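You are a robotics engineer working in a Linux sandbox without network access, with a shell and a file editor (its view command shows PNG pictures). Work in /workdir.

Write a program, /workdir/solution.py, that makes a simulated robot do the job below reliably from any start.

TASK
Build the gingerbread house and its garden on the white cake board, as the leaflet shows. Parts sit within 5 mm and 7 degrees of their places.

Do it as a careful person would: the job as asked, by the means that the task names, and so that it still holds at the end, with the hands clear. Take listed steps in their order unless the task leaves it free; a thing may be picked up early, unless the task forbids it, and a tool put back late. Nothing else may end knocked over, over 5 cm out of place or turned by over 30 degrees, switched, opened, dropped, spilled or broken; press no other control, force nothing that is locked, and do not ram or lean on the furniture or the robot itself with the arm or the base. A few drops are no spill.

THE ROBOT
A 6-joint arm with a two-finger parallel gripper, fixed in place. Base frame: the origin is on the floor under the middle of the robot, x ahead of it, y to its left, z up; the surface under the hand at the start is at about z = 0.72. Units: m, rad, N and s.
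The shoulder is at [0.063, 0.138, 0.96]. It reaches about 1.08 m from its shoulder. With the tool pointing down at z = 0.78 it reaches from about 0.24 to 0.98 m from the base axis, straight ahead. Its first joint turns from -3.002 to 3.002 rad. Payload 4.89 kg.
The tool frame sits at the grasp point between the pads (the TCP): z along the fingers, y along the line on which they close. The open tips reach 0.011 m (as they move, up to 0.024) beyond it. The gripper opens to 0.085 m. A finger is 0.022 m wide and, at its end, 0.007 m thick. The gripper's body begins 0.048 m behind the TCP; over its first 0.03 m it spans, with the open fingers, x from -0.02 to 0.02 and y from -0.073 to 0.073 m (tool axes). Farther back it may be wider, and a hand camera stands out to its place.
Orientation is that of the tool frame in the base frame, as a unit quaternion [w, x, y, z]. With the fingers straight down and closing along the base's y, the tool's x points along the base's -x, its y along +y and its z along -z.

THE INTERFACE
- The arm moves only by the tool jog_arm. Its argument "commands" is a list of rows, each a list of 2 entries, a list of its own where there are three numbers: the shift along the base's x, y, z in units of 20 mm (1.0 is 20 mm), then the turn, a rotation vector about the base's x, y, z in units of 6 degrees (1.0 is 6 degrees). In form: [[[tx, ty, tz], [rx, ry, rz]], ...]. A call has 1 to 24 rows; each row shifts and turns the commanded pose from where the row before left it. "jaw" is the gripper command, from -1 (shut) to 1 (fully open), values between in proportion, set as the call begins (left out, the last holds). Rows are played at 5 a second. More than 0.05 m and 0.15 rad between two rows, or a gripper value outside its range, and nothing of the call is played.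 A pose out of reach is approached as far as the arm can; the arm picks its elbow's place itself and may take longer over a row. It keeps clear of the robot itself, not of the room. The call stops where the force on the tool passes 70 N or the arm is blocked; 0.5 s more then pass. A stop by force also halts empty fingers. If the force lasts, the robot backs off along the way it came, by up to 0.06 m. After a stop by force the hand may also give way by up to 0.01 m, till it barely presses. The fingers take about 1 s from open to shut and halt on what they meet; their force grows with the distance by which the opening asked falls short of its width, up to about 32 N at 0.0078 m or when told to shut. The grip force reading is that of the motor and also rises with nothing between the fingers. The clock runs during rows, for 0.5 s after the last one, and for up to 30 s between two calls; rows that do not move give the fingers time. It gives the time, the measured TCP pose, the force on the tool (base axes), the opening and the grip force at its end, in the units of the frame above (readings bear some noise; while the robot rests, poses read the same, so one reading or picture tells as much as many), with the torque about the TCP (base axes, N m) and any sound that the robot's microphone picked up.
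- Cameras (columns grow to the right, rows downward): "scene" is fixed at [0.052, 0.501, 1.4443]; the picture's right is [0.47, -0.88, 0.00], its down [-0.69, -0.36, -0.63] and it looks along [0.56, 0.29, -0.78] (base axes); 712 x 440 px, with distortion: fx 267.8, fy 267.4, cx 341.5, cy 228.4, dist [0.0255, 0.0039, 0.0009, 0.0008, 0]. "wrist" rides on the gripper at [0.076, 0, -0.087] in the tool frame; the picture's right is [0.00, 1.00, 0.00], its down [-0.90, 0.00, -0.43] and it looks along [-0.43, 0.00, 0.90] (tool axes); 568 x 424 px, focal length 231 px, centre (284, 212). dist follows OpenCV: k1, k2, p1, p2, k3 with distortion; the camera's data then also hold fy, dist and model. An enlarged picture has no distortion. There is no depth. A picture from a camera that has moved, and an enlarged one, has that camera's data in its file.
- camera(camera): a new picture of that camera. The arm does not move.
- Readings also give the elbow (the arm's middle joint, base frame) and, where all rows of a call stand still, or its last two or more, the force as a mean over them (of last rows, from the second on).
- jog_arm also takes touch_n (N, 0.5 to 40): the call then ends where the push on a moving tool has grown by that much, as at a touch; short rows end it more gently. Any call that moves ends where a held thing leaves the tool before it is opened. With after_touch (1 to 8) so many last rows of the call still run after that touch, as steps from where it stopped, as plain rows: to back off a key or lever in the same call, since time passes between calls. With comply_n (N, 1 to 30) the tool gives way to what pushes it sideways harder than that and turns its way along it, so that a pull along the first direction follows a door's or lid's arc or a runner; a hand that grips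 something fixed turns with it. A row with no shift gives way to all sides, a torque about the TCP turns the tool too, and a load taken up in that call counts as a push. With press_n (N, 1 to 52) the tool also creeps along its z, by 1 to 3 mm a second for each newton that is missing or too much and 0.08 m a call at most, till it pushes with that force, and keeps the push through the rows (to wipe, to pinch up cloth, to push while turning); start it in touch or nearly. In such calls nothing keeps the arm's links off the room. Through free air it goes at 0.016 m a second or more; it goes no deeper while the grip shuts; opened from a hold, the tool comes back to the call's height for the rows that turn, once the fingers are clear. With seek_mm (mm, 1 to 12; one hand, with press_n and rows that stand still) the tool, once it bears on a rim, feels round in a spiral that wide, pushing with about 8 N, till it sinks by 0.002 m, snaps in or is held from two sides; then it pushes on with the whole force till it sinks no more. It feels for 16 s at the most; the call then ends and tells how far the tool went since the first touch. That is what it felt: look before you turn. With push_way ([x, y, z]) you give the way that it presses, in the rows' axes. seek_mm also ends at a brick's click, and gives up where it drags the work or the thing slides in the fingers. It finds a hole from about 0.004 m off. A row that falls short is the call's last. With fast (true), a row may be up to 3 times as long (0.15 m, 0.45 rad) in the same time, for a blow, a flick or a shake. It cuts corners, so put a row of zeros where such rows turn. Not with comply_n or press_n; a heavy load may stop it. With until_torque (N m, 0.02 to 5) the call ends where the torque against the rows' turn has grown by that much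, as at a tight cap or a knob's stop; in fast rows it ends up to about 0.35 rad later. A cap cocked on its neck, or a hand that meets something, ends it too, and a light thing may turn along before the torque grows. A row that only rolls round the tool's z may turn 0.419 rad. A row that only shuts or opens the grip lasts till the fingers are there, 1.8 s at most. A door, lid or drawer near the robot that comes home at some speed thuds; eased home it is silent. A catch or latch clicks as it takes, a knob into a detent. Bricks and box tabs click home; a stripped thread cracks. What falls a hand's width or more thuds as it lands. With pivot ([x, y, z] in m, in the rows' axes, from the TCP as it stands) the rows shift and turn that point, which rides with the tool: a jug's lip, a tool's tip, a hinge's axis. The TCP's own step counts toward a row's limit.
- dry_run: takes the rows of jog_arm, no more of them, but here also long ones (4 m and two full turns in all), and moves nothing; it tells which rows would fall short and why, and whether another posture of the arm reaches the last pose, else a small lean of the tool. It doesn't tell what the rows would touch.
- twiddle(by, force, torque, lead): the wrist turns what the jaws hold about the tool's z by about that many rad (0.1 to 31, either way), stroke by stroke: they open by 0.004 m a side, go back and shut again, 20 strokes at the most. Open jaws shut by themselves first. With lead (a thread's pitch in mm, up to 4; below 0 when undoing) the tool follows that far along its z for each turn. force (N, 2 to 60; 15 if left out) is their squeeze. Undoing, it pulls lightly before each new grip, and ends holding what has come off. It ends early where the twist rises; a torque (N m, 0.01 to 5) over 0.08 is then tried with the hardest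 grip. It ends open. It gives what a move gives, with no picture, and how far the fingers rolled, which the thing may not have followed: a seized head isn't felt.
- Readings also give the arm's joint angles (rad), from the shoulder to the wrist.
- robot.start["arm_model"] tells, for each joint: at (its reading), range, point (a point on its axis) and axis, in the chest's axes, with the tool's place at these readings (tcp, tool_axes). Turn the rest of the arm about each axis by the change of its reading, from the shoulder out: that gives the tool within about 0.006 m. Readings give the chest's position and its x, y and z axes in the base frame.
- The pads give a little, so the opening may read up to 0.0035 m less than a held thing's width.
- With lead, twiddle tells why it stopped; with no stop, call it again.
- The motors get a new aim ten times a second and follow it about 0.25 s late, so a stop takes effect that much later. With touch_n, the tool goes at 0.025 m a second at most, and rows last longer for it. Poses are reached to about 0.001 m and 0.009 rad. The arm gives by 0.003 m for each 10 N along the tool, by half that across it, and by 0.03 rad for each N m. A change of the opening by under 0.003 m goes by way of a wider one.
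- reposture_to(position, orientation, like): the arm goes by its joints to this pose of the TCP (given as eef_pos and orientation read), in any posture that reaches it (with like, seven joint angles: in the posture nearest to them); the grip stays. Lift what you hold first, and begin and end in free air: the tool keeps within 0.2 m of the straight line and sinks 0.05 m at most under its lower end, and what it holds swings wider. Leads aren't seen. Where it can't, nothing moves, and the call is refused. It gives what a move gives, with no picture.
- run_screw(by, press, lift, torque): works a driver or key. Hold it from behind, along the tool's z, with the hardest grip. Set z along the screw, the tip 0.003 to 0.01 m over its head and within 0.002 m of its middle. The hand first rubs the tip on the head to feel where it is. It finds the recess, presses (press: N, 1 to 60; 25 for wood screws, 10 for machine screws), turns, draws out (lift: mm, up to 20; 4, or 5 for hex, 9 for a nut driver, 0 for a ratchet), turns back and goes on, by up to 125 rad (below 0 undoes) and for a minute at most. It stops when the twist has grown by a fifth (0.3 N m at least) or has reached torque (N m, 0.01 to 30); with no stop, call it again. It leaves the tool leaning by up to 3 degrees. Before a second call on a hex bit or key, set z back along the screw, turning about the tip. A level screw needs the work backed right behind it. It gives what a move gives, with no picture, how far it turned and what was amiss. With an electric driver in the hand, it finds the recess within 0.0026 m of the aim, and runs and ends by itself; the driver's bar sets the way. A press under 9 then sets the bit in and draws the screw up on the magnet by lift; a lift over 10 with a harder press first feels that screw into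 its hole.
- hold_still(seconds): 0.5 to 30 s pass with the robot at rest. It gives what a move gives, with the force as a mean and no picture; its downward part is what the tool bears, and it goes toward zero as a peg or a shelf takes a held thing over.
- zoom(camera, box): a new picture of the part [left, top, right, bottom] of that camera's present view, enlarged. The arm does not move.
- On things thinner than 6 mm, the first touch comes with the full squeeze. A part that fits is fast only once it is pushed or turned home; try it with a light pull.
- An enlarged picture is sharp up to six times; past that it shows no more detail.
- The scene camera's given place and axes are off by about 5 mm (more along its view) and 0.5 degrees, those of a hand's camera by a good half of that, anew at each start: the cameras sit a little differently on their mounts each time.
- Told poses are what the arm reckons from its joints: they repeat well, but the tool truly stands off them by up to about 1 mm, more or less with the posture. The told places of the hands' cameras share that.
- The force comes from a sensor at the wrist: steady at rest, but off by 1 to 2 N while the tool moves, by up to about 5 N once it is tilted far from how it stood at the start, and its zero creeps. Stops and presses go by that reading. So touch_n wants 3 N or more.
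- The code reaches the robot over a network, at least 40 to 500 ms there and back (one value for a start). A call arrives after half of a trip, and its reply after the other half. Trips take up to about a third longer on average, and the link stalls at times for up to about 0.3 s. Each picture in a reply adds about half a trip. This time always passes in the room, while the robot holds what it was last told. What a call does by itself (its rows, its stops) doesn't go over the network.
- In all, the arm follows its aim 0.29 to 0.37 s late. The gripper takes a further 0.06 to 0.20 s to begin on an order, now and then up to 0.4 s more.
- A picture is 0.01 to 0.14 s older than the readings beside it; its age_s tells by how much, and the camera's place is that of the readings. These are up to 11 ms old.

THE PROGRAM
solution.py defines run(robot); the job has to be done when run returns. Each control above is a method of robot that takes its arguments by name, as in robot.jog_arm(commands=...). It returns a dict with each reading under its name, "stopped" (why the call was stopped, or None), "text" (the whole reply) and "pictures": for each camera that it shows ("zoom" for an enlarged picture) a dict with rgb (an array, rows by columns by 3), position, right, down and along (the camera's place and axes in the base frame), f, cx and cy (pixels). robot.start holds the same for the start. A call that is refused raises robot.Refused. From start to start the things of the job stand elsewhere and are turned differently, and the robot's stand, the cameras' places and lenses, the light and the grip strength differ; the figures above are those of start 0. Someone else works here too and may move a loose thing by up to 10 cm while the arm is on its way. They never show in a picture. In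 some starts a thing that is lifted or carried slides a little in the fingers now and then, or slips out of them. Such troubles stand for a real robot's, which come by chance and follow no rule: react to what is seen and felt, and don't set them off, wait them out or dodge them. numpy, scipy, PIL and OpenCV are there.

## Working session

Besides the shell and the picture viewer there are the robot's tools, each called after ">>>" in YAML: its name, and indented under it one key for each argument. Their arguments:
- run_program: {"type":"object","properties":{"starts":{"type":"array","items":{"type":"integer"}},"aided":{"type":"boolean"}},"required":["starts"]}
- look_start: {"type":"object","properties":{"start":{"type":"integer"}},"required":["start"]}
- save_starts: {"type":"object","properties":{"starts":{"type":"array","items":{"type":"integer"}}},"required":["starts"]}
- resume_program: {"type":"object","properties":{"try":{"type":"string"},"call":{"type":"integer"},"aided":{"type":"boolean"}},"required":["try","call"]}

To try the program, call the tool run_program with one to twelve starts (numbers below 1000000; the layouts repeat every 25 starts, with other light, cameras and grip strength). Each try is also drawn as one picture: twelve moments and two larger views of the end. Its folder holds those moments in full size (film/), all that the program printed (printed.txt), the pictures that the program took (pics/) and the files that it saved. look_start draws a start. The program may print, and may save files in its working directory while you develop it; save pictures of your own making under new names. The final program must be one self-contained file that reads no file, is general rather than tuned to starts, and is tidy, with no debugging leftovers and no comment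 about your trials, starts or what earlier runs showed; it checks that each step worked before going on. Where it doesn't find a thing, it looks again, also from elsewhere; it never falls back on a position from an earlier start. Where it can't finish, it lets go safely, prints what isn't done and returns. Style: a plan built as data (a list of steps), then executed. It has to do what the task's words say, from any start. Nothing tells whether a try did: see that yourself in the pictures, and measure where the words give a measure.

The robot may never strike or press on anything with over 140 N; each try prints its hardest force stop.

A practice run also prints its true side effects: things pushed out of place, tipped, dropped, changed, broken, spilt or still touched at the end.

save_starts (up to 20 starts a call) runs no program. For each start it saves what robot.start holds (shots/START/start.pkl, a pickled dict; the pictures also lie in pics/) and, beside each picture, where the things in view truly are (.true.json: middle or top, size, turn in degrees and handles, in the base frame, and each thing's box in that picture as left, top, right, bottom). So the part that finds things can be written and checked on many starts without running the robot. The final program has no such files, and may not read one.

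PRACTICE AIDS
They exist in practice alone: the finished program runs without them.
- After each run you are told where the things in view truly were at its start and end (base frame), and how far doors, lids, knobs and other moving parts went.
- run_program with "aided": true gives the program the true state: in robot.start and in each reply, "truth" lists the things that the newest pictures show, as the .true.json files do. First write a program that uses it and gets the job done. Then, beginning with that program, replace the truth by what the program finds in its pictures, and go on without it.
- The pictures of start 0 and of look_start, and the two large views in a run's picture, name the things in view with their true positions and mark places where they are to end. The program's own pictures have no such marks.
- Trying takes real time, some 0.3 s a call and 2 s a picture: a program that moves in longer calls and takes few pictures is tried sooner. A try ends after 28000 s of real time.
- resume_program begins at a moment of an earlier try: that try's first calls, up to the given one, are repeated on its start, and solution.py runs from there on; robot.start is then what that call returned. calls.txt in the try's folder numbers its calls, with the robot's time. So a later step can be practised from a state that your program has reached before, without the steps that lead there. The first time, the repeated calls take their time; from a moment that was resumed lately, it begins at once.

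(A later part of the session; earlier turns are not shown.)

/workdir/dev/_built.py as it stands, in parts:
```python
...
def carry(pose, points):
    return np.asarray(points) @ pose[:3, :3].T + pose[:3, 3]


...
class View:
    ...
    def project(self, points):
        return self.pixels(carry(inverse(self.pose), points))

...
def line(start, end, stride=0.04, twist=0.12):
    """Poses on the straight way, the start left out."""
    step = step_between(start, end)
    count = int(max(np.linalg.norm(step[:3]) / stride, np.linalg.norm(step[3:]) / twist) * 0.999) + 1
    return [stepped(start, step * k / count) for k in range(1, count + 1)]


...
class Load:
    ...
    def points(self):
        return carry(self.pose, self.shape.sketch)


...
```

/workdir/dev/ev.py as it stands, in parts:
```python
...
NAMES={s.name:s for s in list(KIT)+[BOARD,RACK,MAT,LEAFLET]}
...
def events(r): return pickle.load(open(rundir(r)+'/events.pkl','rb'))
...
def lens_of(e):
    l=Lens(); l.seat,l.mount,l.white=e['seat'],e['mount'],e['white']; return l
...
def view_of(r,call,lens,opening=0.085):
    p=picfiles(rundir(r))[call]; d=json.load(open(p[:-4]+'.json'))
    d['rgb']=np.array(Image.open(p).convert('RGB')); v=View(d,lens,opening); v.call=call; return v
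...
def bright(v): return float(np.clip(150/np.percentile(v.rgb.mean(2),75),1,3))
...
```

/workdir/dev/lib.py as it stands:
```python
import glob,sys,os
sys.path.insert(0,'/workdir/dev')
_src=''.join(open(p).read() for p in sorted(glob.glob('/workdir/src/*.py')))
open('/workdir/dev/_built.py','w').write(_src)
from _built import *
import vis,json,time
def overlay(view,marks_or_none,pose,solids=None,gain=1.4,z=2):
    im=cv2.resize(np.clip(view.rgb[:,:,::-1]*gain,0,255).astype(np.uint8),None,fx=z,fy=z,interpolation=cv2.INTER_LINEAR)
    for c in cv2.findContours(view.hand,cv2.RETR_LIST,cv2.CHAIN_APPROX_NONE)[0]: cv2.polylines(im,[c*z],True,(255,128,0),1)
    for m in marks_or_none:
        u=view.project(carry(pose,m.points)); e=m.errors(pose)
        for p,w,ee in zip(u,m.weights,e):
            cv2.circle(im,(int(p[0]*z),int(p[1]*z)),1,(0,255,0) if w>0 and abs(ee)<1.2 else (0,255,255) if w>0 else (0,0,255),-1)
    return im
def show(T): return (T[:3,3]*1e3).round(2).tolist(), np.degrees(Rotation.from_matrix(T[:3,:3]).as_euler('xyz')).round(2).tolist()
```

```bash
cd /workdir/src; cat j_job.py; cat ../dev/spy.py ../dev/garden.py ../dev/ev.py ../dev/st.py
```

```text
# ---------------------------------------------------------------- the job

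SECOND_TRIES = np.array([(0, 0), (0, 0), (0.8, 0.7), (-0.8, -0.7), (0.8, -0.7), (-0.8, 0.7)]) * MM


class Builder(Handler):
    """Carries out the steps."""

    def __init__(self, robot):
        super().__init__(robot)
        self.done = {}

    def goal_of(self, step):
        return (self.done[step.over].pose if step.over else self.scene.board) @ step.place

    def build(self, step):
        """Gets a part into the step's place; returns None, or why it could not."""
        why = "its part did not come to sit right"
        if not all(name in self.done for name in step.needs):
            return "what it rests on is not there"
        for _ in range(7):
            try:
                if self.attempt(step):
                    return None
            except (Trouble, self.arm.robot.Refused) as trouble:
                why = str(trouble)
                with suppress(Trouble, self.arm.robot.Refused):
                    self.recover()
        return why

    def attempt(self, step):
        """Takes a part to the step's place, or to a stop on the way there; returns whether the step is done."""
        thing, transfer = self.choose(step)
        final = error_of(step.shape, transfer.goal, self.goal_of(step))[0] < MM
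        self.take(thing, transfer)
        if final:
            return self.check(step, self.insert(step, transfer.goal))
        self.park(transfer.goal)
        return False

    def choose(self, step):
        """A loose part for the step, freshly seen, and the way to take it."""
        scene, goal = self.scene, self.goal_of(step)
        if not scene.loose(step.shape) and scene.missing(step.shape):
            self.hunt([], [step.shape])
        for thing in sorted(scene.loose(step.shape), key=lambda part: (
                np.linalg.norm(part.middle - goal[:3, 3]) > 0.1, np.linalg.norm(part.middle - AXIS))):
            found, _ = self.sight(thing, slack_of((4, 4, 1), (0.7, 0.7, 5) if thing.standing else 5), 0.6)
            if found.merit < 0.5:
                self.lose(thing)
                raise Trouble("its part was not where it had been")
            thing.pose = found.pose
            transfer = next_transfer(scene, thing.squared(), goal)
            if transfer:
                return thing, transfer
        raise Trouble("no part for it can be found and reached")

    def squared_to(self, goal):
        """The goal as spun to suit the load, if the hand has room there."""
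        goal = nearest_spin(self.load.shape, goal, self.held.pose)
        if Obstacles(self.scene).room(self.tool_for(goal), self.load.pinch.open) < -2 * MM:
            raise Trouble("its part sat askew in the fingers")
        return goal

    def park(self, goal):
        """Sets the load down on the pink board."""
        load = self.load
        lift = Obstacles(self.scene).lift_to_clear(load.shape, goal)
        self.travel(self.tool_for(moved(goal, (lift + 0.018) * UP)), load.points)
        self.sight_load(goal, 0.05, "fresh")
        if not self.feel_in(self.squared_to(goal), lift + 3 * MM, 0.0):
            raise Trouble("its part could not be set down on the way")
        self.release()

    def insert(self, step, planned):
        """Brings the load into the step's place and lets go of it; returns the thing."""
        arm, load, long = self.arm, self.load, step.shape in (GABLE, WALL, FENCE)
        lift = Obstacles(self.scene).lift_to_clear(load.shape, planned)
        aside = self.vantage(moved(planned, (lift + 4 * MM) * UP)) if load.shape.flat else np.zeros(3)
        self.travel(self.tool_for(moved(planned, aside + (lift + 0.018) * UP)), load.points)
        goal = self.sight_goal(step, 0.09, "fresh")
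        for count, nudge in enumerate(SECOND_TRIES if long else SECOND_TRIES[:2]):
            self.lower(moved(goal, aside + (lift + (4 if step.socket else 12) * MM) * UP), 4 * MM, 4)
            if step.socket or count:
                goal = self.sight_goal(step, 0.05, "bumped" if count else "slight")
            if (self.tuck_in(moved(goal, nudge @ self.ways), lift) if long
                    else self.feel_in(goal, lift + 2 * MM * (not step.socket), step.socket)):
                return self.release()
            arm.go(moved(arm.aim, (lift + 8 * MM - self.height_over(goal)) * UP), 4 * MM)
        raise Trouble("its part would not go into its place")

    def sight_goal(self, step, radius, doubt):
        """Looks at the load and at its place in one picture, so that the camera's errors cancel; returns the goal."""
        view = self.sight_load(self.goal_of(step), radius, doubt)
        if not self.track_board(view, doubt != "slight"):
            view = self.arm.picture()
            found = self.sight_board(view, self.hidden(view))
            if found is None:
                raise Trouble("the cake board was not where it had been")
            far = np.linalg.norm(step_between(self.scene.board, found.pose) / slack_of(8, 3)) > 1
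            self.scene.move_board(found.pose)
            if far:
                raise Trouble("the cake board had been moved")
            view = self.sight_load(self.goal_of(step), radius, "slight")
            self.track_board(view, True)
        if step.over:
            foot = self.done[step.over]
            slack = slack_of((0.8, 0.8, 0.3), (0.2, 0.2, 1))
            found = refit(self.scene, foot, [view], slack, (2, 1, 0.4), self.hidden(view, foot))
            foot.pose = found.pose if found.good(0.5, 12) else foot.pose
        return self.squared_to(self.goal_of(step))

    def track_board(self, view, loosely):
        """Mends the cake board's pose from a view; returns False if it plainly is not where it was."""
        slack = slack_of((2, 2, 0.6), (0.1, 0.1, 0.7)) if loosely else slack_of((0.8, 0.8, 0.3), (0.1, 0.1, 0.3))
        found = fit_board(self.scene.board, [view], slack, (3, 1.5, 0.6) if loosely else (1.5, 0.6), self.hidden(view))
        if found.good(0.6, 8):
            self.scene.move_board(found.pose)
        return found.sought < 30 or found.share > 0.6

    def check(self, step, thing):
        """Looks whether a part sits in the step's place, and notes it."""
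        thing.pose, thing.state = nearest_spin(step.shape, self.goal_of(step), thing.pose), "placed"
        found, view = self.sight(thing, slack_of((1.5, 1, 1.5), (0.7, 2, 1.5)) if thing.standing else slack_of(2, 3), 0.6)
        self.track_board(view, True)
        if sits_right(step.shape, found.pose, self.goal_of(step)) if found.merit > 0.42 else found.fill > 0.85:
            self.done[step.name] = thing
            return True
        thing.state = "loose"
        self.done.pop(step.name, None)
        if found.merit > 0.42:
            thing.pose = found.pose
        else:
            self.lose(thing)
        return False


def run(robot):
    builder = Builder(robot)
    try:
        builder.survey()
    except Trouble as trouble:
        print(f"Nothing is built: {trouble}.")
        return
    faults = {step: builder.build(step) for step in PLAN}
    for step, why in faults.items():
        if why:
            print(f"Not done: {step.name} ({why}).")
    if not any(faults.values()):
        print("The house and its garden are built.")


# ================================================================ SPY (development only)
import pickle, time, traceback, warnings
warnings.filterwarnings('ignore',message='Gimbal')
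T0=time.time()
class Abort(Exception): pass
LOG=open('log.txt','w'); EVENTS=[]; STATE=dict(pic=0,calls=0,b=None)
def log(*a):
    print(*a,file=LOG); LOG.flush()
def r3(v,k=1e3,n=1): return (np.asarray(v)*k).round(n).tolist()
def shw(T): return r3(T[:3,3]), np.degrees(Rotation.from_matrix(T[:3,:3]).as_euler('xyz')).round(1).tolist()
def dif(a,b,at=(0,0,0)):
    return r3(carry(b,at)-carry(a,at),1e3,2), np.degrees(step_between(a,b)[3:]).round(1).tolist()
def wrap(owner,name):
    def deco(f):
        old=getattr(owner,name) if isinstance(owner,type) else owner[name]
        def new(*a,**k): return f(old,*a,**k)
        if isinstance(owner,type): setattr(owner,name,new)
        else: owner[name]=new
        return new
    return deco
def snapshot(b):
    sc=b.scene; ld=getattr(b,'load',None)
    return dict(things=[(t.shape.name,t.pose.copy(),t.state) for t in list(sc.furniture.values())+sc.parts],wall=sc.wall,top=sc.top,
                seat=b.arm.lens.seat,mount=b.arm.lens.mount,white=b.arm.lens.white,calls=STATE['calls'],pic=STATE['pic'],aim=b.arm.aim,
                load=ld and (ld.shape.name,PINCHES[ld.shape].index(ld.pinch),ld.pose,ld.source))
def event(kind,**k):
    EVENTS.append(dict(kind=kind,**snapshot(STATE['b']),**k))
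def dump(): pickle.dump(EVENTS,open('events.pkl','wb'))
@wrap(Surveyor,'__init__')
def _(old,self,robot):
    STATE['b']=self; old(self,robot)
@wrap(Arm,'note')
def _(old,self,reply):
    old(self,reply)
    if reply is not self.robot.start: STATE['calls']+=1
    if STATE['calls']>1100 or time.time()-T0>3300: raise Abort('cap')
    for l in reply['text'].split('\n'):
        if 'heard' in l: log('      !!',l)
@wrap(Arm,'follow')
def _(old,self,poses,**o):
    r=old(self,poses,**o)
    if r and 'as much as was asked' not in r or r and o.get('touch_n')==5 or ('jaw' in o and o['jaw'] not in (1,-1) and self.squeeze>1): log('      c%d t%.0f follow'%(STATE['calls'],self.reply['clock']),len(poses),{k:(round((v+1)*42.5,1) if k=='jaw' else v) for k,v in o.items()},'z %.1f'%(self.pose[2,3]*1e3),'F',self.force.round(1).tolist(),'open %.1f sq %.1f'%(self.opening*1e3,self.squeeze),(r or '')[:90])
    return r
@wrap(Arm,'picture')
def _(old,self,*a,**k):
    v=old(self,*a,**k); STATE['pic']+=1; STATE['calls']+=1; v.index=STATE['pic']; v.call=STATE['calls']; v.opening=self.opening
    return v
def vinfo(views): return [(v.call,v.opening) for v in views]
@wrap(Surveyor,'survey')
def _(old,self):
    t=time.process_time()
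    try: old(self)
    finally:
        sc=self.scene; log('SURVEY done c%d t%.0f cpu %.0f'%(STATE['calls'],self.arm.reply['clock'],time.process_time()-t),'seat',r3(offset(np.eye(4),self.arm.lens.seat)),'white',self.arm.lens.white.round(2),'missing',[s.name for s in KIT if sc.missing(s)],'wall',sc.wall is not None and shw(sc.wall))
        for t in list(sc.furniture.values())+sc.parts: log('    ',t.shape.name,r3(t.middle),shw(t.pose)[1])
        event('survey'); dump()
@wrap(Surveyor,'search_round')
def _(old,self,point,radius):
    n=len(self.scene.parts); r=old(self,point,radius)
    log('   search_round c%d'%STATE['calls'],r3(point,1e3,0),round(radius,2),'found',[(p.shape.name,r3(p.middle,1e3,0)) for p in self.scene.parts[n:]],'leads',len(r)); return r
@wrap(Surveyor,'sight')
def _(old,self,thing,*a,**k):
    STATE['sighted']=old(self,thing,*a,**k); return STATE['sighted']
@wrap(globals(),'refit')
def _(old,scene,thing,views,slack,reaches,hidden=None,guesses=()):
    f=old(scene,thing,views,slack,reaches,hidden,guesses); m=f.merit
    if hidden is None or thing.state=='placed':
        log('   refit c%d'%views[0].call,thing.shape.name,'merit %.2f fill %.2f n %d/%d'%(m,f.fill,f.count,f.sought),'moved',*dif(thing.pose,f.pose,thing.shape.body))
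        event('refit',name=thing.shape.name,views=vinfo(views),prior=thing.pose,fitted=f.pose,slack=slack,reaches=reaches)
    return f
@wrap(globals(),'next_transfer')
def _(old,scene,thing,goal,stops=2):
    t=time.process_time(); tr=old(scene,thing,goal,stops)
    if stops==2:
        if tr:
            a,b=thing.pose@tr.hold,tr.goal@tr.hold
            log('   plan cpu %.1f'%(time.process_time()-t),'from',r3(thing.middle,1e3,0),'up %.2f'%thing.pose[2,2],'lean %.0f>%.0f cost %.2f'%(angle_between(a[:3,2],-UP)/DEG,angle_between(b[:3,2],-UP)/DEG,tr.cost),'hold',*shw(tr.hold),'PARK' if np.linalg.norm(tr.goal[:3,3]-goal[:3,3])>MM else '')
        else: log('   plan NONE cpu %.1f'%(time.process_time()-t)); event('noplan',name=thing.shape.name,prior=thing.pose,goal=goal)
    return tr
@wrap(globals(),'fit_held')
def _(old,*a,**k):
    f=old(*a,**k); STATE['fit']=f; return f
@wrap(globals(),'fit_board')
def _(old,*a,**k):
    f=old(*a,**k); STATE['fitb']=f; return f
@wrap(Handler,'steer')
def _(old,self,pose,ways,point=(0,0,0)):
    c=STATE['calls']; r=old(self,pose,ways,point)
    log('   steer c%d n %d'%(STATE['calls'],STATE['calls']-c),'miss',r3(np.vstack([self.ways,UP])@(carry(self.held.pose,point)-carry(pose,point)),1e3,2),'yaw %.2f'%(step_between(pose,self.held.pose)[5]/DEG),'F',self.arm.force.round(1).tolist(),'' if r else 'TOUCHED'); return r
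@wrap(Handler,'lower')
def _(old,self,pose,*a,**k):
    r=old(self,pose,*a,**k); g=STATE.get('goal')
    if g is not None and not (a and a[0]>3*MM): log('   lower c%d'%STATE['calls'],'TOUCH' if r else 'free','at',r3(np.vstack([self.ways,UP])@(self.held.pose[:3,3]-g[:3,3])),'F',self.arm.force.round(1).tolist(),'sq %.1f'%self.arm.squeeze)
    return r
@wrap(Handler,'tuck_in')
def _(old,self,goal,lift):
    STATE['goal']=goal; r=old(self,goal,lift); log('   TUCK',bool(r),'h %.1f'%(self.height_over(goal)*1e3),'F',self.arm.force.round(1).tolist()); STATE['goal']=None; return r
@wrap(Handler,'feel_in')
def _(old,self,goal,*a):
    STATE['goal']=goal; r=old(self,goal,*a); log('   FEEL',bool(r),'h %.1f'%(self.height_over(goal)*1e3)); STATE['goal']=None; return r
@wrap(Handler,'put_back')
def _(old,self):
    log('   PUTBACK c%d'%STATE['calls']); return old(self)
@wrap(Handler,'sight_load')
def _(old,self,*a,**k):
    ld=self.load; before=ld.pose; v=old(self,*a,**k); f=STATE['fit']; T=self.arm.pose
    log('   load c%d share %.2f n %d'%(v.call,f.share,f.count),'grip pt',r3(carry(ld.pose,ld.pinch.spots.mean(0))-carry(before,ld.pinch.spots.mean(0)),1e3,2),'turn(tool)',np.degrees(step_between(before,ld.pose)[3:]).round(1).tolist(),'foot(world)',dif(T@before,T@ld.pose)[0])
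    event('load',name=ld.shape.name,views=vinfo([v]),prior=T@before,fitted=T@ld.pose)
    return v
@wrap(Builder,'track_board')
def _(old,self,view,*a,**k):
    before=self.scene.board; r=old(self,view,*a,**k); f=STATE['fitb']
    log('   board c%d share %.2f n %d'%(view.call,f.share,f.count),*dif(before,self.scene.board),r)
    event('board',views=vinfo([view]),prior=before,fitted=self.scene.board)
    return r
@wrap(Handler,'release')
def _(old,self,*a,**k):
    st=STATE.get('step'); now=self.arm.pose@self.load.pose
    return old(self,*a,**k)
@wrap(Builder,'check')
def _(old,self,step,thing,*a,**k):
    r=old(self,step,thing,*a,**k); f=STATE['sighted'][0]; d,an=error_of(thing.shape,f.pose,self.goal_of(step))
    log('   CHECK',step.name,r,'%.1f mm %.1f deg'%(d*1e3,an/DEG),'merit %.2f'%f.merit,*shw(inverse(self.scene.board)@f.pose)); return r
@wrap(Builder,'attempt')
def _(old,self,step,*a,**k):
    STATE['step']=step
    log('STEP',step.name,'c%d t%.0f real %.0f'%(STATE['calls'],self.arm.reply['clock'],time.time()-T0)); event('attempt',step=step.name); dump()
    try: return old(self,step,*a,**k)
    except (Trouble,self.arm.robot.Refused) as e:
        log('   TROUBLE',type(e).__name__,e); raise
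@wrap(Builder,'build')
def _(old,self,step):
    why=old(self,step)
    if why: raise Abort(step.name+': '+why)
@wrap(Surveyor,'hunt')
def _(old,self,leads,shapes):
    if STATE.get('step'): self.sweeps_left=min(self.sweeps_left,STATE.get('sweeps',0))
    return old(self,leads,shapes)
@wrap(globals(),'run')
def _(old,robot):
    t=time.time()
    try: old(robot)
    except Abort as e: log('ABORT',e); print('ABORT',e)
    except Exception:
        log(traceback.format_exc()); print(traceback.format_exc()[-400:])
    finally:
        log('END c%d t%.0f real %.0f'%(STATE['calls'],STATE['b'].arm.reply['clock'],time.time()-t)); event('end'); dump()

PLAN[:] = [s for s in PLAN if s.shape not in (GABLE, WALL, ROOF, CHIMNEY)]
"""ev.py RUN call [call...] : overlays of the fits at those calls"""
from lib import *
import pickle,sys,glob
from PIL import Image
NAMES={s.name:s for s in list(KIT)+[BOARD,RACK,MAT,LEAFLET]}
def rundir(r): return r if os.path.isdir(r) else sorted(glob.glob(f'/workdir/runs/{r}' if '_' in r else f'/workdir/runs/*_start{r}'))[-1]
def events(r): return pickle.load(open(rundir(r)+'/events.pkl','rb'))
def scene_of(e):
    sc=Scene(); sc.top=e['top']; sc.wall=e['wall']; sc.clutter=0
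    for n,p,placed in e['things']:
        sh=NAMES[n]
        if sh in KIT: sc.parts.append(Thing(sh,p,{True:'placed',False:'loose'}.get(placed,placed)))
        else: sc.furniture[sh]=Thing(sh,p)
    return sc
def lens_of(e):
    l=Lens(); l.seat,l.mount,l.white=e['seat'],e['mount'],e['white']; return l
@lru_cache(None)
def picfiles(d):
    calls=[int(l.split()[0]) for l in open(d+'/calls.txt') if l.split()[-1] in ('zoom','camera')]
    files=sorted((f for f in glob.glob(d+'/pics/*.png') if not os.path.basename(f).startswith('000_')),key=lambda f:int(os.path.basename(f).split('_')[0]))
    if len(calls)!=len(files): print('pictures',len(files),'calls',len(calls))
    return dict(zip(calls,files))
def view_of(r,call,lens,opening=0.085):
    p=picfiles(rundir(r))[call]; d=json.load(open(p[:-4]+'.json'))
    d['rgb']=np.array(Image.open(p).convert('RGB')); v=View(d,lens,opening); v.call=call; return v
def nearest(E,call): 
    return min(E,key=lambda e:abs(e['calls']-call))
def outline(im,v,shape,pose,col,z=1):
    eye=carry(inverse(pose),v.pose[:3,3])
    for s in shape.solids:
        a,b=s.rim(eye)
        for p,q in zip(v.project(carry(pose,a)),v.project(carry(pose,b))):
            cv2.line(im,tuple(np.clip(p*z*8,-3e4,3e4).astype(int)),tuple(np.clip(q*z*8,-3e4,3e4).astype(int)),col,1,cv2.LINE_AA,3)
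def bright(v): return float(np.clip(150/np.percentile(v.rgb.mean(2),75),1,3))
def picture(r,call,E=None,z=1):
    E=E or events(r); es=[e for e in E if any(c==call for c,_ in e.get('views',[]))]
    e=es[0] if es else nearest(E,call); op=dict(e.get('views',[])).get(call,0.085)
    v=view_of(r,call,lens_of(e),op); sc=scene_of(e); marks=[]; pose=np.eye(4)
    if es and 'name' in e:
        sh=NAMES[e['name']]; pose=e['fitted']; th=next((t for t in sc.parts if np.allclose(t.pose,e['prior'])),None)
        marks=outline_marks(v,sh.solids,pose,2.5,sc.hidden(v,th) if th else v.hand,floor_under(sc,th) if th else -np.inf)
    im=overlay(v,marks,pose,gain=bright(v),z=z)
    if es and 'name' in e and len(sum([list(m.weights) for m in marks],[]))<25: outline(im,v,sh,pose,(255,0,255),z)
    cv2.putText(im,str(call),(4,16),0,0.55,(0,0,0),3); cv2.putText(im,str(call),(4,16),0,0.55,(255,255,255),1)
    return im
if __name__=='__main__':
    r=sys.argv[1]; E=events(r); ims=[picture(r,int(c),E) for c in sys.argv[2:]]
    vis.mosaic(ims,'/workdir/pics/m.png',2 if len(ims) in (2,4) else 3,True,scale=1 if len(ims)<=4 else 0.8)
"""st.py RUNPREFIX [filter] [-a]: one line per attempt that was not smooth (-a: all)"""
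import sys,glob,re
args=[a for a in sys.argv[1:] if a!='-a']; every='-a' in sys.argv
flt=args[1] if len(args)>1 else ''
for d in sorted(glob.glob(f'/workdir/runs/{args[0]}*')):
    txt=open(d+'/log.txt').read(); smooth=0; tag=d.split('start')[-1]
    for blk in txt.split('\nSTEP ')[1:]:
        L=blk.split('\n'); name,c0=re.match(r'(.*) c(\d+)',L[0]).groups()
        if not re.search(flt,name): continue
        out=[]; rough=False; n=0
        for l in L[1:]:
            m=re.search(r'lean (\d+)>(\d+)',l)
            if m: out.append('%s>%s%s'%(*m.groups(),'P' if 'PARK' in l else ''))
            m=re.search(r'load c(\d+) share (\S+) n \d+ grip pt \[(.*?)\] turn\(tool\) \[(.*?)\]',l)
            if m and len([o for o in out if o.startswith('L')])<1:
                g=[float(x) for x in m.group(3).split(',')]; t=[float(x) for x in m.group(4).split(',')]
                out.append('L%s(%s|%s)'%(m.group(1),' '.join('%.1f'%x for x in g),m.group(4).replace(',',''))); rough|=max(map(abs,g))>2.2 or max(map(abs,t))>4
            m=re.search(r'lower c\d+ TOUCH at \[(.*?)\]',l)
            if m: out.append('@%.1f'%float(m.group(1).split(',')[2])); n+=1
            if 'TOUCHED' in l: out.append('steerT')
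            m=re.search(r'(TUCK|FEEL) False h (\S+)',l)
            if m: out.append('X'+m.group(2)); rough=True
            m=re.search(r'CHECK .* (True|False) (\S+) mm (\S+) deg',l)
            if m: out.append('%s %s/%s'%(m.group(1)[0],m.group(2),m.group(3))); rough|=m.group(1)=='False'
            if 'TROUBLE' in l: out.append('TR:'+l.split('Trouble',1)[-1][:40]); rough=True
            if '!!' in l: out.append(l.strip()[:50]); rough=True
            if 'PUTBACK' in l: out.append('PB')
        if every or rough or n>1: print(tag,'c'+c0,name.replace('lollipop','lol').replace('right','R').replace('left','L').replace('tree ',''),*out)
        else: smooth+=1
    print(tag,'smooth',smooth,*[l[:90] for l in txt.split('\n') if l.startswith(('ABORT','END','Traceback'))])
```

```bash
cd /workdir/dev; python3 st.py 026 -a 2>&1 | cut -c1-200; cat lib.py | head -60; cat t19.py
```

```text
550 c36 back gable 0>0 L49(-0.1 0.1 -0.0|0.0 -0.0 0.3) @0.5 T 2.0/0.7
550 c63 front gable 0>0 L76(-0.4 0.1 -0.0|0.0 -0.0 0.3) @0.8 T 0.6/0.2
550 c89 L wall 0>0 L101(-0.5 0.2 -0.0|0.0 0.0 0.2) @0.6 F 4.2/0.5
550 c117 L wall 0>0 L129(0.8 0.2 0.0|0.0 0.0 0.1) @42.2 X42.2 @52.3 X52.3 @49.2 X49.2 @48.2 X48.2 @48.2 X48.2 @42.1 X42.1 TR: its part would not go into its place PB @37.0 @34.4 @32.9 @32.3 @29.4 @29.
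550 c250 L wall TR: its part was not where it had been
550 c261 L wall 0>0 L273(-0.6 0.1 -0.0|0.0 0.0 0.3) @46.7 X46.7 !! heard: crash TR: its part slipped out of the fingers
550 c293 L wall TR: no part for it can be found and reached
550 c293 L wall TR: no part for it can be found and reached
550 c293 L wall TR: no part for it can be found and reached
550 smooth 0 ABORT left wall: no part for it can be found and reached END c293 t526 real 766
553 c32 back gable 0>0 L45(0.6 0.4 -0.0|-0.0 -0.0 -0.2) @-0.1 T 0.4/0.1
553 c56 front gable 10>10 L69(0.3 0.3 -0.0|0.0 0.0 -0.2) @0.5 T 0.5/0.1
553 c81 L wall 0>0 L93(0.2 0.1 -0.0|-0.0 0.0 0.1) @16.9 X16.9 @23.0 X23.0 X11.8 @23.4 X23.4 @22.0 X22.0 @51.5 X51.5 TR: its part would not go into its place PB steerT X20.7
553 c149 L wall TR: its part was not where it had been
553 c164 L wall 0>0 L178(0.3 0.2 0.1|0.0 0.0 -0.0) @0.5 T 0.9/0.3
553 c193 R wall TR: no part for it can be found and reached
553 c195 R wall TR: no part for it can be found and reached
553 c197 R wall TR: no part for it can be found and reached
553 c199 R wall TR: no part for it can be found and reached
553 c201 R wall TR: no part for it can be found and reached
553 c203 R wall TR: no part for it can be found and reached
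553 c205 R wall TR: no part for it can be found and reached
553 smooth 0 ABORT right wall: no part for it can be found and reached END c207 t421 real 651
554 c40 back gable 0>0 L53(-0.1 0.6 -0.0|-0.0 -0.0 0.4) @1.4 T 0.8/0.1
554 c65 front gable 10>10 L78(-0.0 0.5 -0.0|-0.0 -0.0 0.5) @0.4 T 0.6/0.1
554 c90 L wall 0>0 L102(-0.6 0.6 -0.0|-0.0 0.0 0.4) @0.9 T 1.2/0.3
554 c117 R wall 0>0 L129(-0.3 0.6 0.0|-0.0 0.0 0.3) @0.7 T 0.9/0.1
554 c143 L roof 20>20 L156(-0.5 0.6 0.2|-0.0 0.1 -0.1) @0.2 T 1.5/0.2
554 c164 R roof 18>20 L178(-1.4 0.1 -1.1|-0.3 1.4 -0.3) @0.3 T 1.1/0.2
554 c186 chimney 20>20 L198(0.1 0.0 0.1|-0.1 -0.0 0.2) @1.9 T 2.4/0.5
554 c206 L lol 3>60 L223(-0.6 0.4 -0.1|0.2 21.4 -0.7) TR: its part sat askew in the fingers PB @-0.4
554 c230 L lol 8>60 L248(0.6 0.3 0.0|0.3 3.3 -0.6) TR: its part sat askew in the fingers PB @-0.3
554 c255 L lol 9>2P L272(0.4 0.4 0.5|0.1 -10.3 -0.4) @1.7
554 c276 L lol TR: its part was not where it had been
554 c287 L lol 43>40 L300(0.1 0.4 0.1|-0.0 -0.3 -0.0) @0.5 T 1.8/1.2
554 c313 R lol 10>18P L325(-0.3 0.5 -0.0|-0.2 0.7 -1.1) @0.0
554 c330 R lol 43>40 L344(0.1 0.2 0.1|-0.3 -1.9 0.3) @0.7 T 2.6/3.6
554 c355 L foot 0>0 L367(-0.2 0.7 0.0|0.0 -0.0 0.3) @12.1 @12.8 @12.4 @0.2 T 0.5/0.2
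554 c389 R foot 0>0 L402(-0.4 0.8 0.0|-0.0 -0.0 0.3) @10.5 @11.8 @-0.3 F 3.8/0.2
554 c422 R foot 0>0 L436(0.2 0.7 -0.0|-0.0 0.0 0.2) TR: the cake board was not where it had bee PB @-0.4
554 c443 R foot TR: its part was not where it had been
554 c454 R foot TR: no part for it can be found and reached
554 c454 R foot TR: no part for it can be found and reached
554 c454 R foot TR: no part for it can be found and reached
554 c454 R foot TR: no part for it can be found and reached
554 smooth 0 ABORT right tree foot: no part for it can be found and reached END c454 t897 real 1234
559 c36 back gable 0>0 L49(-0.6 -0.2 -0.0|0.0 -0.0 -0.1) X14.1 X12.4 @8.8 X8.8 @8.6 X8.6 @9.3 X9.3 @9.5 X9.5 TR: its part would not go into its place PB @11.3 @2.2
559 c113 back gable 0>0 L129(-0.5 -0.2 -0.0|0.0 -0.0 -0.0) @0.1 T 1.2/0.2
559 c141 front gable 0>0 L154(-0.4 -0.2 0.0|-0.0 -0.0 -0.1) @0.1 T 1.0/0.1
559 c168 L wall 0>0 L180(-0.5 -0.3 0.0|-0.0 0.0 -0.1) @0.6 F 4.0/0.5
559 c194 L wall 0>0 L206(1.1 -0.4 0.0|-0.0 0.0 -0.0) @14.9 X14.9 @14.5 X14.5 @3.5 X3.5 @14.7 X14.7 @3.5 X3.5 @4.5 X4.5 TR: its part would not go into its place PB @49.9 @49.2 @49.0 @49.3 @47.9 @48.3 @
559 c349 L wall 9>0 TR: its part was not under the hand
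559 c356 L wall 18>0 TR: its part was not under the hand
559 c363 L wall 18>0 TR: its part was not under the hand
559 c370 L wall 9>0 TR: its part was not under the hand
559 c377 L wall 1>0 L392(0.1 -0.3 0.0|-0.0 0.0 -0.0) @2.2 F 6.5/7.0
559 smooth 0 ABORT left wall: its part was not under the hand END c409 t776 real 1125
import glob,sys,os
sys.path.insert(0,'/workdir/dev')
_src=''.join(open(p).read() for p in sorted(glob.glob('/workdir/src/*.py')))
open('/workdir/dev/_built.py','w').write(_src)
from _built import *
import vis,json,time
def overlay(view,marks_or_none,pose,solids=None,gain=1.4,z=2):
    im=cv2.resize(np.clip(view.rgb[:,:,::-1]*gain,0,255).astype(np.uint8),None,fx=z,fy=z,interpolation=cv2.INTER_LINEAR)
    for c in cv2.findContours(view.hand,cv2.RETR_LIST,cv2.CHAIN_APPROX_NONE)[0]: cv2.polylines(im,[c*z],True,(255,128,0),1)
    for m in marks_or_none:
        u=view.project(carry(pose,m.points)); e=m.errors(pose)
        for p,w,ee in zip(u,m.weights,e):
            cv2.circle(im,(int(p[0]*z),int(p[1]*z)),1,(0,255,0) if w>0 and abs(ee)<1.2 else (0,255,255) if w>0 else (0,0,255),-1)
    return im
def show(T): return (T[:3,3]*1e3).round(2).tolist(), np.degrees(Rotation.from_matrix(T[:3,:3]).as_euler('xyz')).round(2).tolist()
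"""re-run the logged refits with the present code"""
from ev import *
r=sys.argv[1]; E=events(r); lo,hi=int(sys.argv[2]),int(sys.argv[3]); 
for e in E:
    if e['kind']=='refit' and lo<=e['views'][0][0]<=hi:
        sc=scene_of(e); c,op=e['views'][0]; v=view_of(r,c,lens_of(e),op); th=next(t for t in sc.parts if np.allclose(t.pose,e['prior']))
        t=time.time(); f=refit(sc,th,[v],e['slack'],e['reaches'])
        print(c,e['name'],th.state,'merit %.2f fill %.2f n %d/%d'%(f.merit,f.fill,f.count,f.sought),((carry(f.pose,th.shape.body)-th.middle)*1e3).round(1),np.degrees(step_between(th.pose,f.pose)[3:]).round(1),'%.2fs'%(time.time()-t))
```

```bash
cd /workdir; awk '/^STEP left wall/{f=1} f' runs/026_start553/log.txt | head -70 | cut -c1-220
```

```text
STEP left wall c81 t156 real 207
   refit c83 wall merit 0.91 fill 1.00 n 88/92 moved [0.81, 0.34, -0.14] [-0.0, 0.0, 0.3]
   plan cpu 0.5 from [332.0, 661.0, 760.0] up 1.00 lean 0>0 cost 0.22 hold [-0.0, 0.0, 62.9] [180.0, 0.0, 0.0] 
   refit c87 wall merit 0.97 fill 1.00 n 142/143 moved [-0.62, -0.25, 0.0] [-0.5, 0.5, 0.1]
      c90 t170 follow 1 {'jaw': 4.5} z 793.0 F [0.4, -0.2, 0.1] open 6.0 sq 5.2 
   load c93 share 0.75 n 41 grip pt [0.21, 0.07, -0.0] turn(tool) [-0.0, 0.0, 0.1] foot(world) [-0.2, -0.1, 0.0]
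   board c93 share 0.99 n 138 [0.33, 0.27, -0.13] [-0.0, 0.0, 0.0] True
   load c95 share 0.79 n 55 grip pt [0.0, 0.02, 0.0] turn(tool) [-0.0, 0.0, -0.0] foot(world) [-0.02, 0.01, -0.0]
   board c95 share 0.99 n 96 [0.11, -0.19, -0.0] [-0.0, 0.0, -0.0] True
   steer c98 n 3 miss [-0.11, 0.3, -0.07] yaw -0.07 F [0.2, -0.3, -0.7] 
   lower c99 free at [-0.0, 0.2, 17.8] F [0.1, -0.3, -0.5] sq 4.6
   steer c101 n 2 miss [0.1, 0.15, 0.16] yaw -0.18 F [-0.2, -0.4, -0.6] 
   lower c102 TOUCH at [-0.6, 0.1, 16.9] F [0.3, -0.2, -1.0] sq 5.2
   TUCK False h 16.9 F [0.3, -0.2, -1.0]
   load c105 share 0.77 n 60 grip pt [0.02, 0.1, -0.01] turn(tool) [0.0, 1.0, -0.1] foot(world) [-0.66, -0.54, 0.01]
   board c105 share 0.96 n 92 [0.22, -0.21, 0.2] [0.0, -0.0, -0.0] True
   steer c108 n 3 miss [0.02, -0.29, -0.16] yaw -0.13 F [0.2, 0.0, -0.4] 
   lower c109 TOUCH at [0.1, -0.4, 23.0] F [-0.4, -0.5, -0.4] sq 4.9
   TUCK False h 23.0 F [-0.4, -0.5, -0.4]
   load c112 share 0.71 n 49 grip pt [0.02, -0.04, 0.02] turn(tool) [-0.0, 0.6, -0.0] foot(world) [-0.34, -0.39, -0.02]
   board c112 share 0.96 n 89 [-0.2, 0.27, -0.03] [-0.0, 0.0, 0.0] True
   steer c114 n 2 miss [-0.08, -0.11, 0.06] yaw -0.08 F [0.1, -0.1, -0.7] 
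   lower c115 free at [0.1, -0.1, 17.3] F [-0.1, -0.6, -0.5] sq 5.4
   steer c118 n 3 miss [0.18, 0.02, -0.17] yaw -0.08 F [0.4, -0.1, -0.6] 
   lower c119 free at [1.0, -0.1, 13.7] F [0.7, -0.2, -0.3] sq 5.2
   TUCK False h 11.8 F [0.6, 0.2, 4.9]
   load c123 share 0.71 n 55 grip pt [0.03, -0.07, 0.01] turn(tool) [-0.0, 0.6, -0.0] foot(world) [-0.31, -0.4, -0.0]
   board c123 share 0.98 n 91 [-0.02, -0.26, -0.06] [0.0, 0.0, 0.0] True
   steer c125 n 2 miss [0.03, -0.07, 0.31] yaw -0.10 F [0.1, -0.4, -0.7] 
   lower c126 TOUCH at [0.3, 0.2, 23.4] F [0.0, -1.0, -0.5] sq 5.6
   TUCK False h 23.4 F [0.0, -1.0, -0.5]
   load c129 share 0.72 n 52 grip pt [0.03, 0.04, 0.0] turn(tool) [-0.0, 0.5, 0.0] foot(world) [-0.36, -0.29, -0.0]
   board c129 share 1.00 n 93 [0.26, 0.19, 0.02] [0.0, 0.0, -0.0] True
   steer c132 n 3 miss [0.07, 0.09, 0.39] yaw -0.10 F [0.1, -0.4, -0.7] 
   lower c133 TOUCH at [0.6, 0.2, 22.0] F [0.0, -0.6, -1.0] sq 5.2
   TUCK False h 22.0 F [0.0, -0.6, -1.0]
   load c136 share 0.68 n 49 grip pt [0.01, 0.03, 0.01] turn(tool) [-0.0, 0.4, -0.0] foot(world) [-0.25, -0.2, -0.01]
   board c136 share 0.93 n 85 [-0.1, -0.07, 0.01] [-0.0, 0.0, 0.0] True
   steer c141 n 5 miss [0.06, 0.24, 0.08] yaw 0.21 F [-1.4, 0.3, 2.4] 
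   lower c142 TOUCH at [0.8, 0.8, 51.5] F [-1.1, -0.8, 0.5] sq 7.5
   TUCK False h 51.5 F [-1.1, -0.8, 0.5]
   TROUBLE Trouble its part would not go into its place
   PUTBACK c144
   steer c146 n 1 miss [-0.02, 0.8, 6.73] yaw -0.00 F [0.5, -0.7, -0.6] TOUCHED
   FEEL False h 20.7
STEP left wall c149 t288 real 429
   refit c152 wall merit 0.35 fill 1.00 n 35/90 moved [3.3, 2.6, 0.21] [-0.0, 0.1, 0.1]
   refit c154 wall merit 0.23 fill 1.00 n 20/73 moved [-0.15, -1.44, -0.03] [0.0, -0.0, 0.1]
   refit c156 wall merit 0.21 fill 0.95 n 20/75 moved [-1.28, -2.09, -0.05] [0.0, -0.0, 0.2]
   search_round c160 [331.0, 661.0, 760.0] 0.13 found [] leads 1
   search_round c164 [353.0, 685.0, 733.0] 0.08 found [('wall', [353.0, 683.0, 738.0])] leads 0
   TROUBLE Trouble its part was not where it had been
STEP left wall c164 t309 real 454
   refit c166 wall merit 0.94 fill 1.00 n 132/136 moved [0.24, 0.2, -0.4] [0.0, 0.6, 0.1]
   plan NONE cpu 6.8
   refit c168 wall merit 0.96 fill 1.00 n 88/88 moved [0.46, 0.49, -0.44] [-0.2, -0.0, -0.6]
   plan cpu 0.5 from [252.0, 751.0, 759.0] up 1.00 lean 0>0 cost 0.21 hold [-0.0, 0.0, 62.9] [180.0, 0.0, 0.0] 
   refit c172 wall merit 0.97 fill 1.00 n 154/155 moved [-0.28, -0.32, -0.01] [0.0, -0.0, 0.1]
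      c175 t331 follow 1 {'jaw': 4.5} z 791.7 F [0.5, -0.3, -0.6] open 6.0 sq 5.2 
   load c178 share 0.81 n 44 grip pt [0.34, 0.23, 0.05] turn(tool) [0.0, 0.0, -0.0] foot(world) [-0.4, -0.08, -0.05]
   board c178 share 0.99 n 134 [0.06, 0.28, 0.02] [-0.0, -0.0, 0.0] True
   load c180 share 0.91 n 67 grip pt [-0.05, 0.06, 0.01] turn(tool) [0.0, 0.0, -0.1] foot(world) [-0.0, 0.07, -0.01]
   board c180 share 0.99 n 97 [-0.11, 0.08, -0.05] [-0.0, 0.0, -0.0] True
   steer c182 n 2 miss [0.14, 0.14, -0.57] yaw 0.08 F [0.4, -0.2, -1.0] 
   lower c183 free at [-0.1, 0.1, 17.2] F [0.4, -0.3, -0.7] sq 4.5
   steer c185 n 2 miss [0.1, -0.15, -0.47] yaw 0.08 F [-0.0, -0.2, -0.6] 
   lower c186 free at [-1.0, -0.2, 13.6] F [0.1, -0.2, -0.7] sq 5.1
   lower c188 TOUCH at [-0.9, -0.2, 0.5] F [0.4, -0.3, 0.3] sq 5.1
   TUCK True h 0.5 F [0.4, -0.3, 0.3]
   refit c193 wall merit 0.86 fill 1.00 n 32/33 moved [0.26, -0.34, 1.04] [-0.1, 0.3, 0.1]
```

```bash
cd /workdir; ls runs | tr '\n' ' ' | cut -c1-1500; echo; grep -l "left the tool" runs/*/log.txt runs/*/printed.txt 2>/dev/null; awk '/^STEP left tree foot/{f=1} f' runs/026_start554/log.txt | head -60 | cut -c1-200
```

```text
002_start1 004_start0 005_start0 006_start0 007_start0 008_start25 008_start26 008_start27 008_start28 008_start29 008_start30 008_start31 008_start32 008_start33 009_start0 010_start0 011_start0 012_start0 013_start0 014_start34 014_start37 014_start39 014_start42 014_start43 014_start44 014_start45 014_start47 015_start50 016_start100 016_start50 016_start75 017_start125 017_start50 018_start100 018_start150 018_start175 018_start200 018_start225 018_start50 019_start250 019_start275 019_start300 019_start325 019_start350 019_start375 019_start400 019_start425 019_start450 019_start475 020_start250 020_start300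 020_start325 020_start350 020_start400 020_start475 021_start250 021_start300 021_start400 022_start300 022_start325 022_start400 022_start500 022_start525 023_start550 023_start551 023_start552 023_start553 023_start554 023_start558 023_start559 023_start562 024_start550 025_start550 026_start550 026_start553 026_start554 026_start559 

runs/015_start50/log.txt
STEP left tree foot c355 t720 real 959
   refit c357 tree foot merit 0.79 fill 1.00 n 88/107 moved [-0.26, 1.04, -0.19] [-0.1, -0.1, 0.7]
   plan cpu 0.7 from [404.0, 683.0, 762.0] up 1.00 lean 0>0 cost 0.27 hold [-0.0, 0.0, 61.9] [180.0, 0.0, 0.0] 
   refit c361 tree foot merit 0.93 fill 1.00 n 183/193 moved [-0.5, -0.66, 0.01] [0.1, -0.1, 0.1]
      c364 t737 follow 1 {'jaw': 4.5} z 789.8 F [-0.2, -0.1, 0.8] open 6.0 sq 6.7 
   load c367 share 0.73 n 40 grip pt [-0.22, 0.74, 0.02] turn(tool) [0.0, -0.0, 0.3] foot(world) [-0.68, -0.36, -0.02]
   board c367 share 1.00 n 140 [0.06, -1.32, -0.04] [-0.0, -0.0, -0.2] True
   load c369 share 0.88 n 64 grip pt [-0.01, 0.04, 0.03] turn(tool) [-0.0, -0.0, 0.0] foot(world) [-0.04, -0.02, -0.03]
   board c369 share 1.00 n 120 [0.09, -0.12, 0.03] [0.0, 0.0, -0.1] True
   steer c371 n 2 miss [0.22, 0.16, -0.42] yaw 0.04 F [-0.1, -0.5, 0.2] 
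   lower c372 TOUCH at [0.2, 0.6, 12.1] F [-0.1, -0.7, 0.9] sq 6.5
   steer c374 n 1 miss [0.25, -0.05, 0.4] yaw 0.04 F [-0.1, 0.0, 0.0] 
   lower c375 TOUCH at [1.1, 0.1, 12.8] F [-0.4, 0.0, 0.3] sq 6.7
   steer c378 n 2 miss [-0.09, 0.1, -0.3] yaw 0.04 F [-0.1, -0.2, 0.4] 
   lower c379 TOUCH at [-1.2, 0.4, 12.4] F [-0.3, -0.3, 0.9] sq 6.4
   steer c383 n 3 miss [-0.06, 0.12, -0.4] yaw 0.04 F [-0.3, -0.4, 0.4] 
   lower c384 TOUCH at [-0.1, 0.9, 0.2] F [-0.6, 0.1, 1.0] sq 6.7
   FEEL True h 0.2
   refit c389 tree foot merit 0.78 fill 1.00 n 84/103 moved [0.24, 0.5, 0.36] [-0.1, -0.0, 0.2]
   board c389 share 1.00 n 105 [-0.16, 0.51, -0.06] [-0.0, -0.0, -0.0] True
   CHECK left tree foot True 0.5 mm 0.2 deg merit 0.78 [-105.5, -29.8, -13.5] [-0.0, -0.1, 0.2]
STEP right tree foot c389 t777 real 1049
   refit c391 tree foot merit 0.82 fill 1.00 n 90/105 moved [-0.41, 1.68, -0.15] [-0.1, -0.0, -1.4]
   plan cpu 0.6 from [461.0, 732.0, 762.0] up 1.00 lean 0>0 cost 0.26 hold [-0.0, 0.0, 61.9] [180.0, 0.0, 0.0] 
   refit c395 tree foot merit 0.93 fill 1.00 n 192/202 moved [-0.92, -1.05, 0.11] [0.1, -0.2, -0.2]
      c398 t793 follow 1 {'jaw': 4.5} z 790.0 F [-0.3, -0.2, 0.7] open 6.0 sq 6.7 
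   load c402 share 0.89 n 47 grip pt [-0.37, 0.75, 0.0] turn(tool) [-0.0, -0.0, 0.3] foot(world) [0.8, 0.27, -0.0]
   board c402 share 1.00 n 144 [1.57, 0.79, 0.21] [-0.0, 0.0, -0.0] True
   load c404 share 0.90 n 56 grip pt [0.1, 0.05, 0.01] turn(tool) [-0.0, -0.0, 0.0] foot(world) [-0.04, 0.11, -0.01]
   board c404 share 1.00 n 108 [-0.07, -0.9, 0.21] [-0.1, 0.0, 0.1] True
   steer c405 n 1 miss [-0.22, 0.09, -0.67] yaw -0.20 F [-0.2, 0.1, 0.1] 
   lower c406 TOUCH at [-0.5, 0.0, 10.5] F [-0.4, -0.3, 0.1] sq 6.4
   steer c411 n 4 miss [0.16, 0.09, -0.4] yaw -0.20 F [-0.2, -0.0, 0.2] 
   lower c412 TOUCH at [0.5, 0.2, 11.8] F [0.8, -0.5, 1.1] sq 6.1
   steer c416 n 3 miss [-0.18, -0.05, 0.1] yaw -0.20 F [-0.1, 0.2, 0.3] 
   lower c417 TOUCH at [-0.9, 0.4, -0.3] F [0.0, 0.3, 0.9] sq 6.7
   FEEL True h -0.3
   refit c422 tree foot merit 0.83 fill 1.00 n 94/108 moved [-1.52, -0.97, 3.24] [0.2, 0.1, -0.4]
   board c422 share 0.83 n 102 [-0.9, -1.81, -0.07] [0.0, -0.0, -0.3] True
   CHECK right tree foot False 3.8 mm 0.2 deg merit 0.83 [101.2, -27.5, -9.9] [-0.1, -0.2, 179.9]
STEP right tree foot c422 t840 real 1156
   refit c424 tree foot merit 0.50 fill 1.00 n 55/103 moved [1.15, 0.53, 0.29] [-0.1, 0.3, -1.4]
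   refit c426 tree foot merit 0.62 fill 1.00 n 48/72 moved [1.1, 1.2, 0.12] [0.0, 0.1, 1.1]
   plan cpu 0.7 from [591.0, 435.0, 761.0] up 0.94 lean 0>0 cost 0.34 hold [-0.0, 0.0, 61.9] [180.0, 0.0, 0.0] 
   refit c430 tree foot merit 0.36 fill 1.00 n 52/136 moved [0.67, 0.88, 0.02] [0.8, -0.8, -0.1]
      c433 t859 follow 1 {'jaw': 4.5} z 784.0 F [-1.4, -0.9, 0.5] open 6.0 sq 6.8 
   load c436 share 0.65 n 34 grip pt [0.21, 0.68, -0.0] turn(tool) [-0.0, 0.0, 0.2] foot(world) [0.34, 0.63, 0.0]
   board c436 share 0.23 n 35 [0.0, 0.0, 0.0] [0.0, 0.0, 0.0] False
   TROUBLE Trouble the cake board was not where it had been
   PUTBACK c438
   steer c440 n 1 miss [0.87, -0.07, -0.42] yaw -0.10 F [-0.2, 0.1, 0.2] 
   lower c441 TOUCH at [0.2, 0.1, -0.4] F [-0.3, 0.1, -0.3] sq 6.7
   FEEL True h -0.4
STEP right tree foot c443 t876 real 1211
   refit c446 tree foot merit 0.29 fill 1.00 n 32/99 moved [0.11, 0.91, 0.03] [2.4, -0.7, -1.6]
   refit c448 tree foot merit 0.40 fill 1.00 n 32/71 moved [-0.27, 0.79, 0.06] [-1.3, 2.4, 2.8]
   refit c450 tree foot merit 0.42 fill 1.00 n 32/68 moved [0.84, 0.77, 0.07] [-1.5, 2.4, -3.6]
   search_round c454 [592.0, 436.0, 761.0] 0.13 found [] leads 0
   TROUBLE Trouble its part was not where it had been
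STEP right tree foot c454 t897 real 1234
```

```bash
cd /workdir/dev; cat > t23.py <<'EOF'
"""in-hand strips: t23.py RUN:call ..."""
from ev import *
ims=[]
for a in sys.argv[1:]:
    r,c=a.split(':'); c=int(c); E=events(r)
    e=next(e for e in E if e['kind']=='load' and e['views'][0][0]==c)
    v=view_of(r,c,lens_of(e),e['views'][0][1]); sh=NAMES[e['name']]; pose=e['prior']
    im=np.clip(v.rgb[:,:,::-1]*bright(v)*1.2,0,255).astype(np.uint8)
    u=v.project(carry(pose,sh.body)); x0=int(u[0])-50
    im=cv2.resize(im[:,x0:x0+100],None,fx=2,fy=2,interpolation=cv2.INTER_CUBIC)
    ring=sh.solids[0].points.reshape(4,-1,3)[1]*(1,0,1)
    for p in v.project(carry(pose,ring)):
        cv2.line(im,(0,int(p[1]*2)),(25,int(p[1]*2)),(0,255,0),1)
    cv2.putText(im,a[-8:],(4,16),0,0.55,(0,0,0),3); cv2.putText(im,a[-8:],(4,16),0,0.55,(255,255,255),1)
    ims.append(im)
cv2.imwrite('/workdir/pics/m.png',np.hstack(ims))
EOF
python3 t23.py 553:45 553:93 553:178 559:49 559:180 550:101 554:367 554:402
```

```text
(no output)
```

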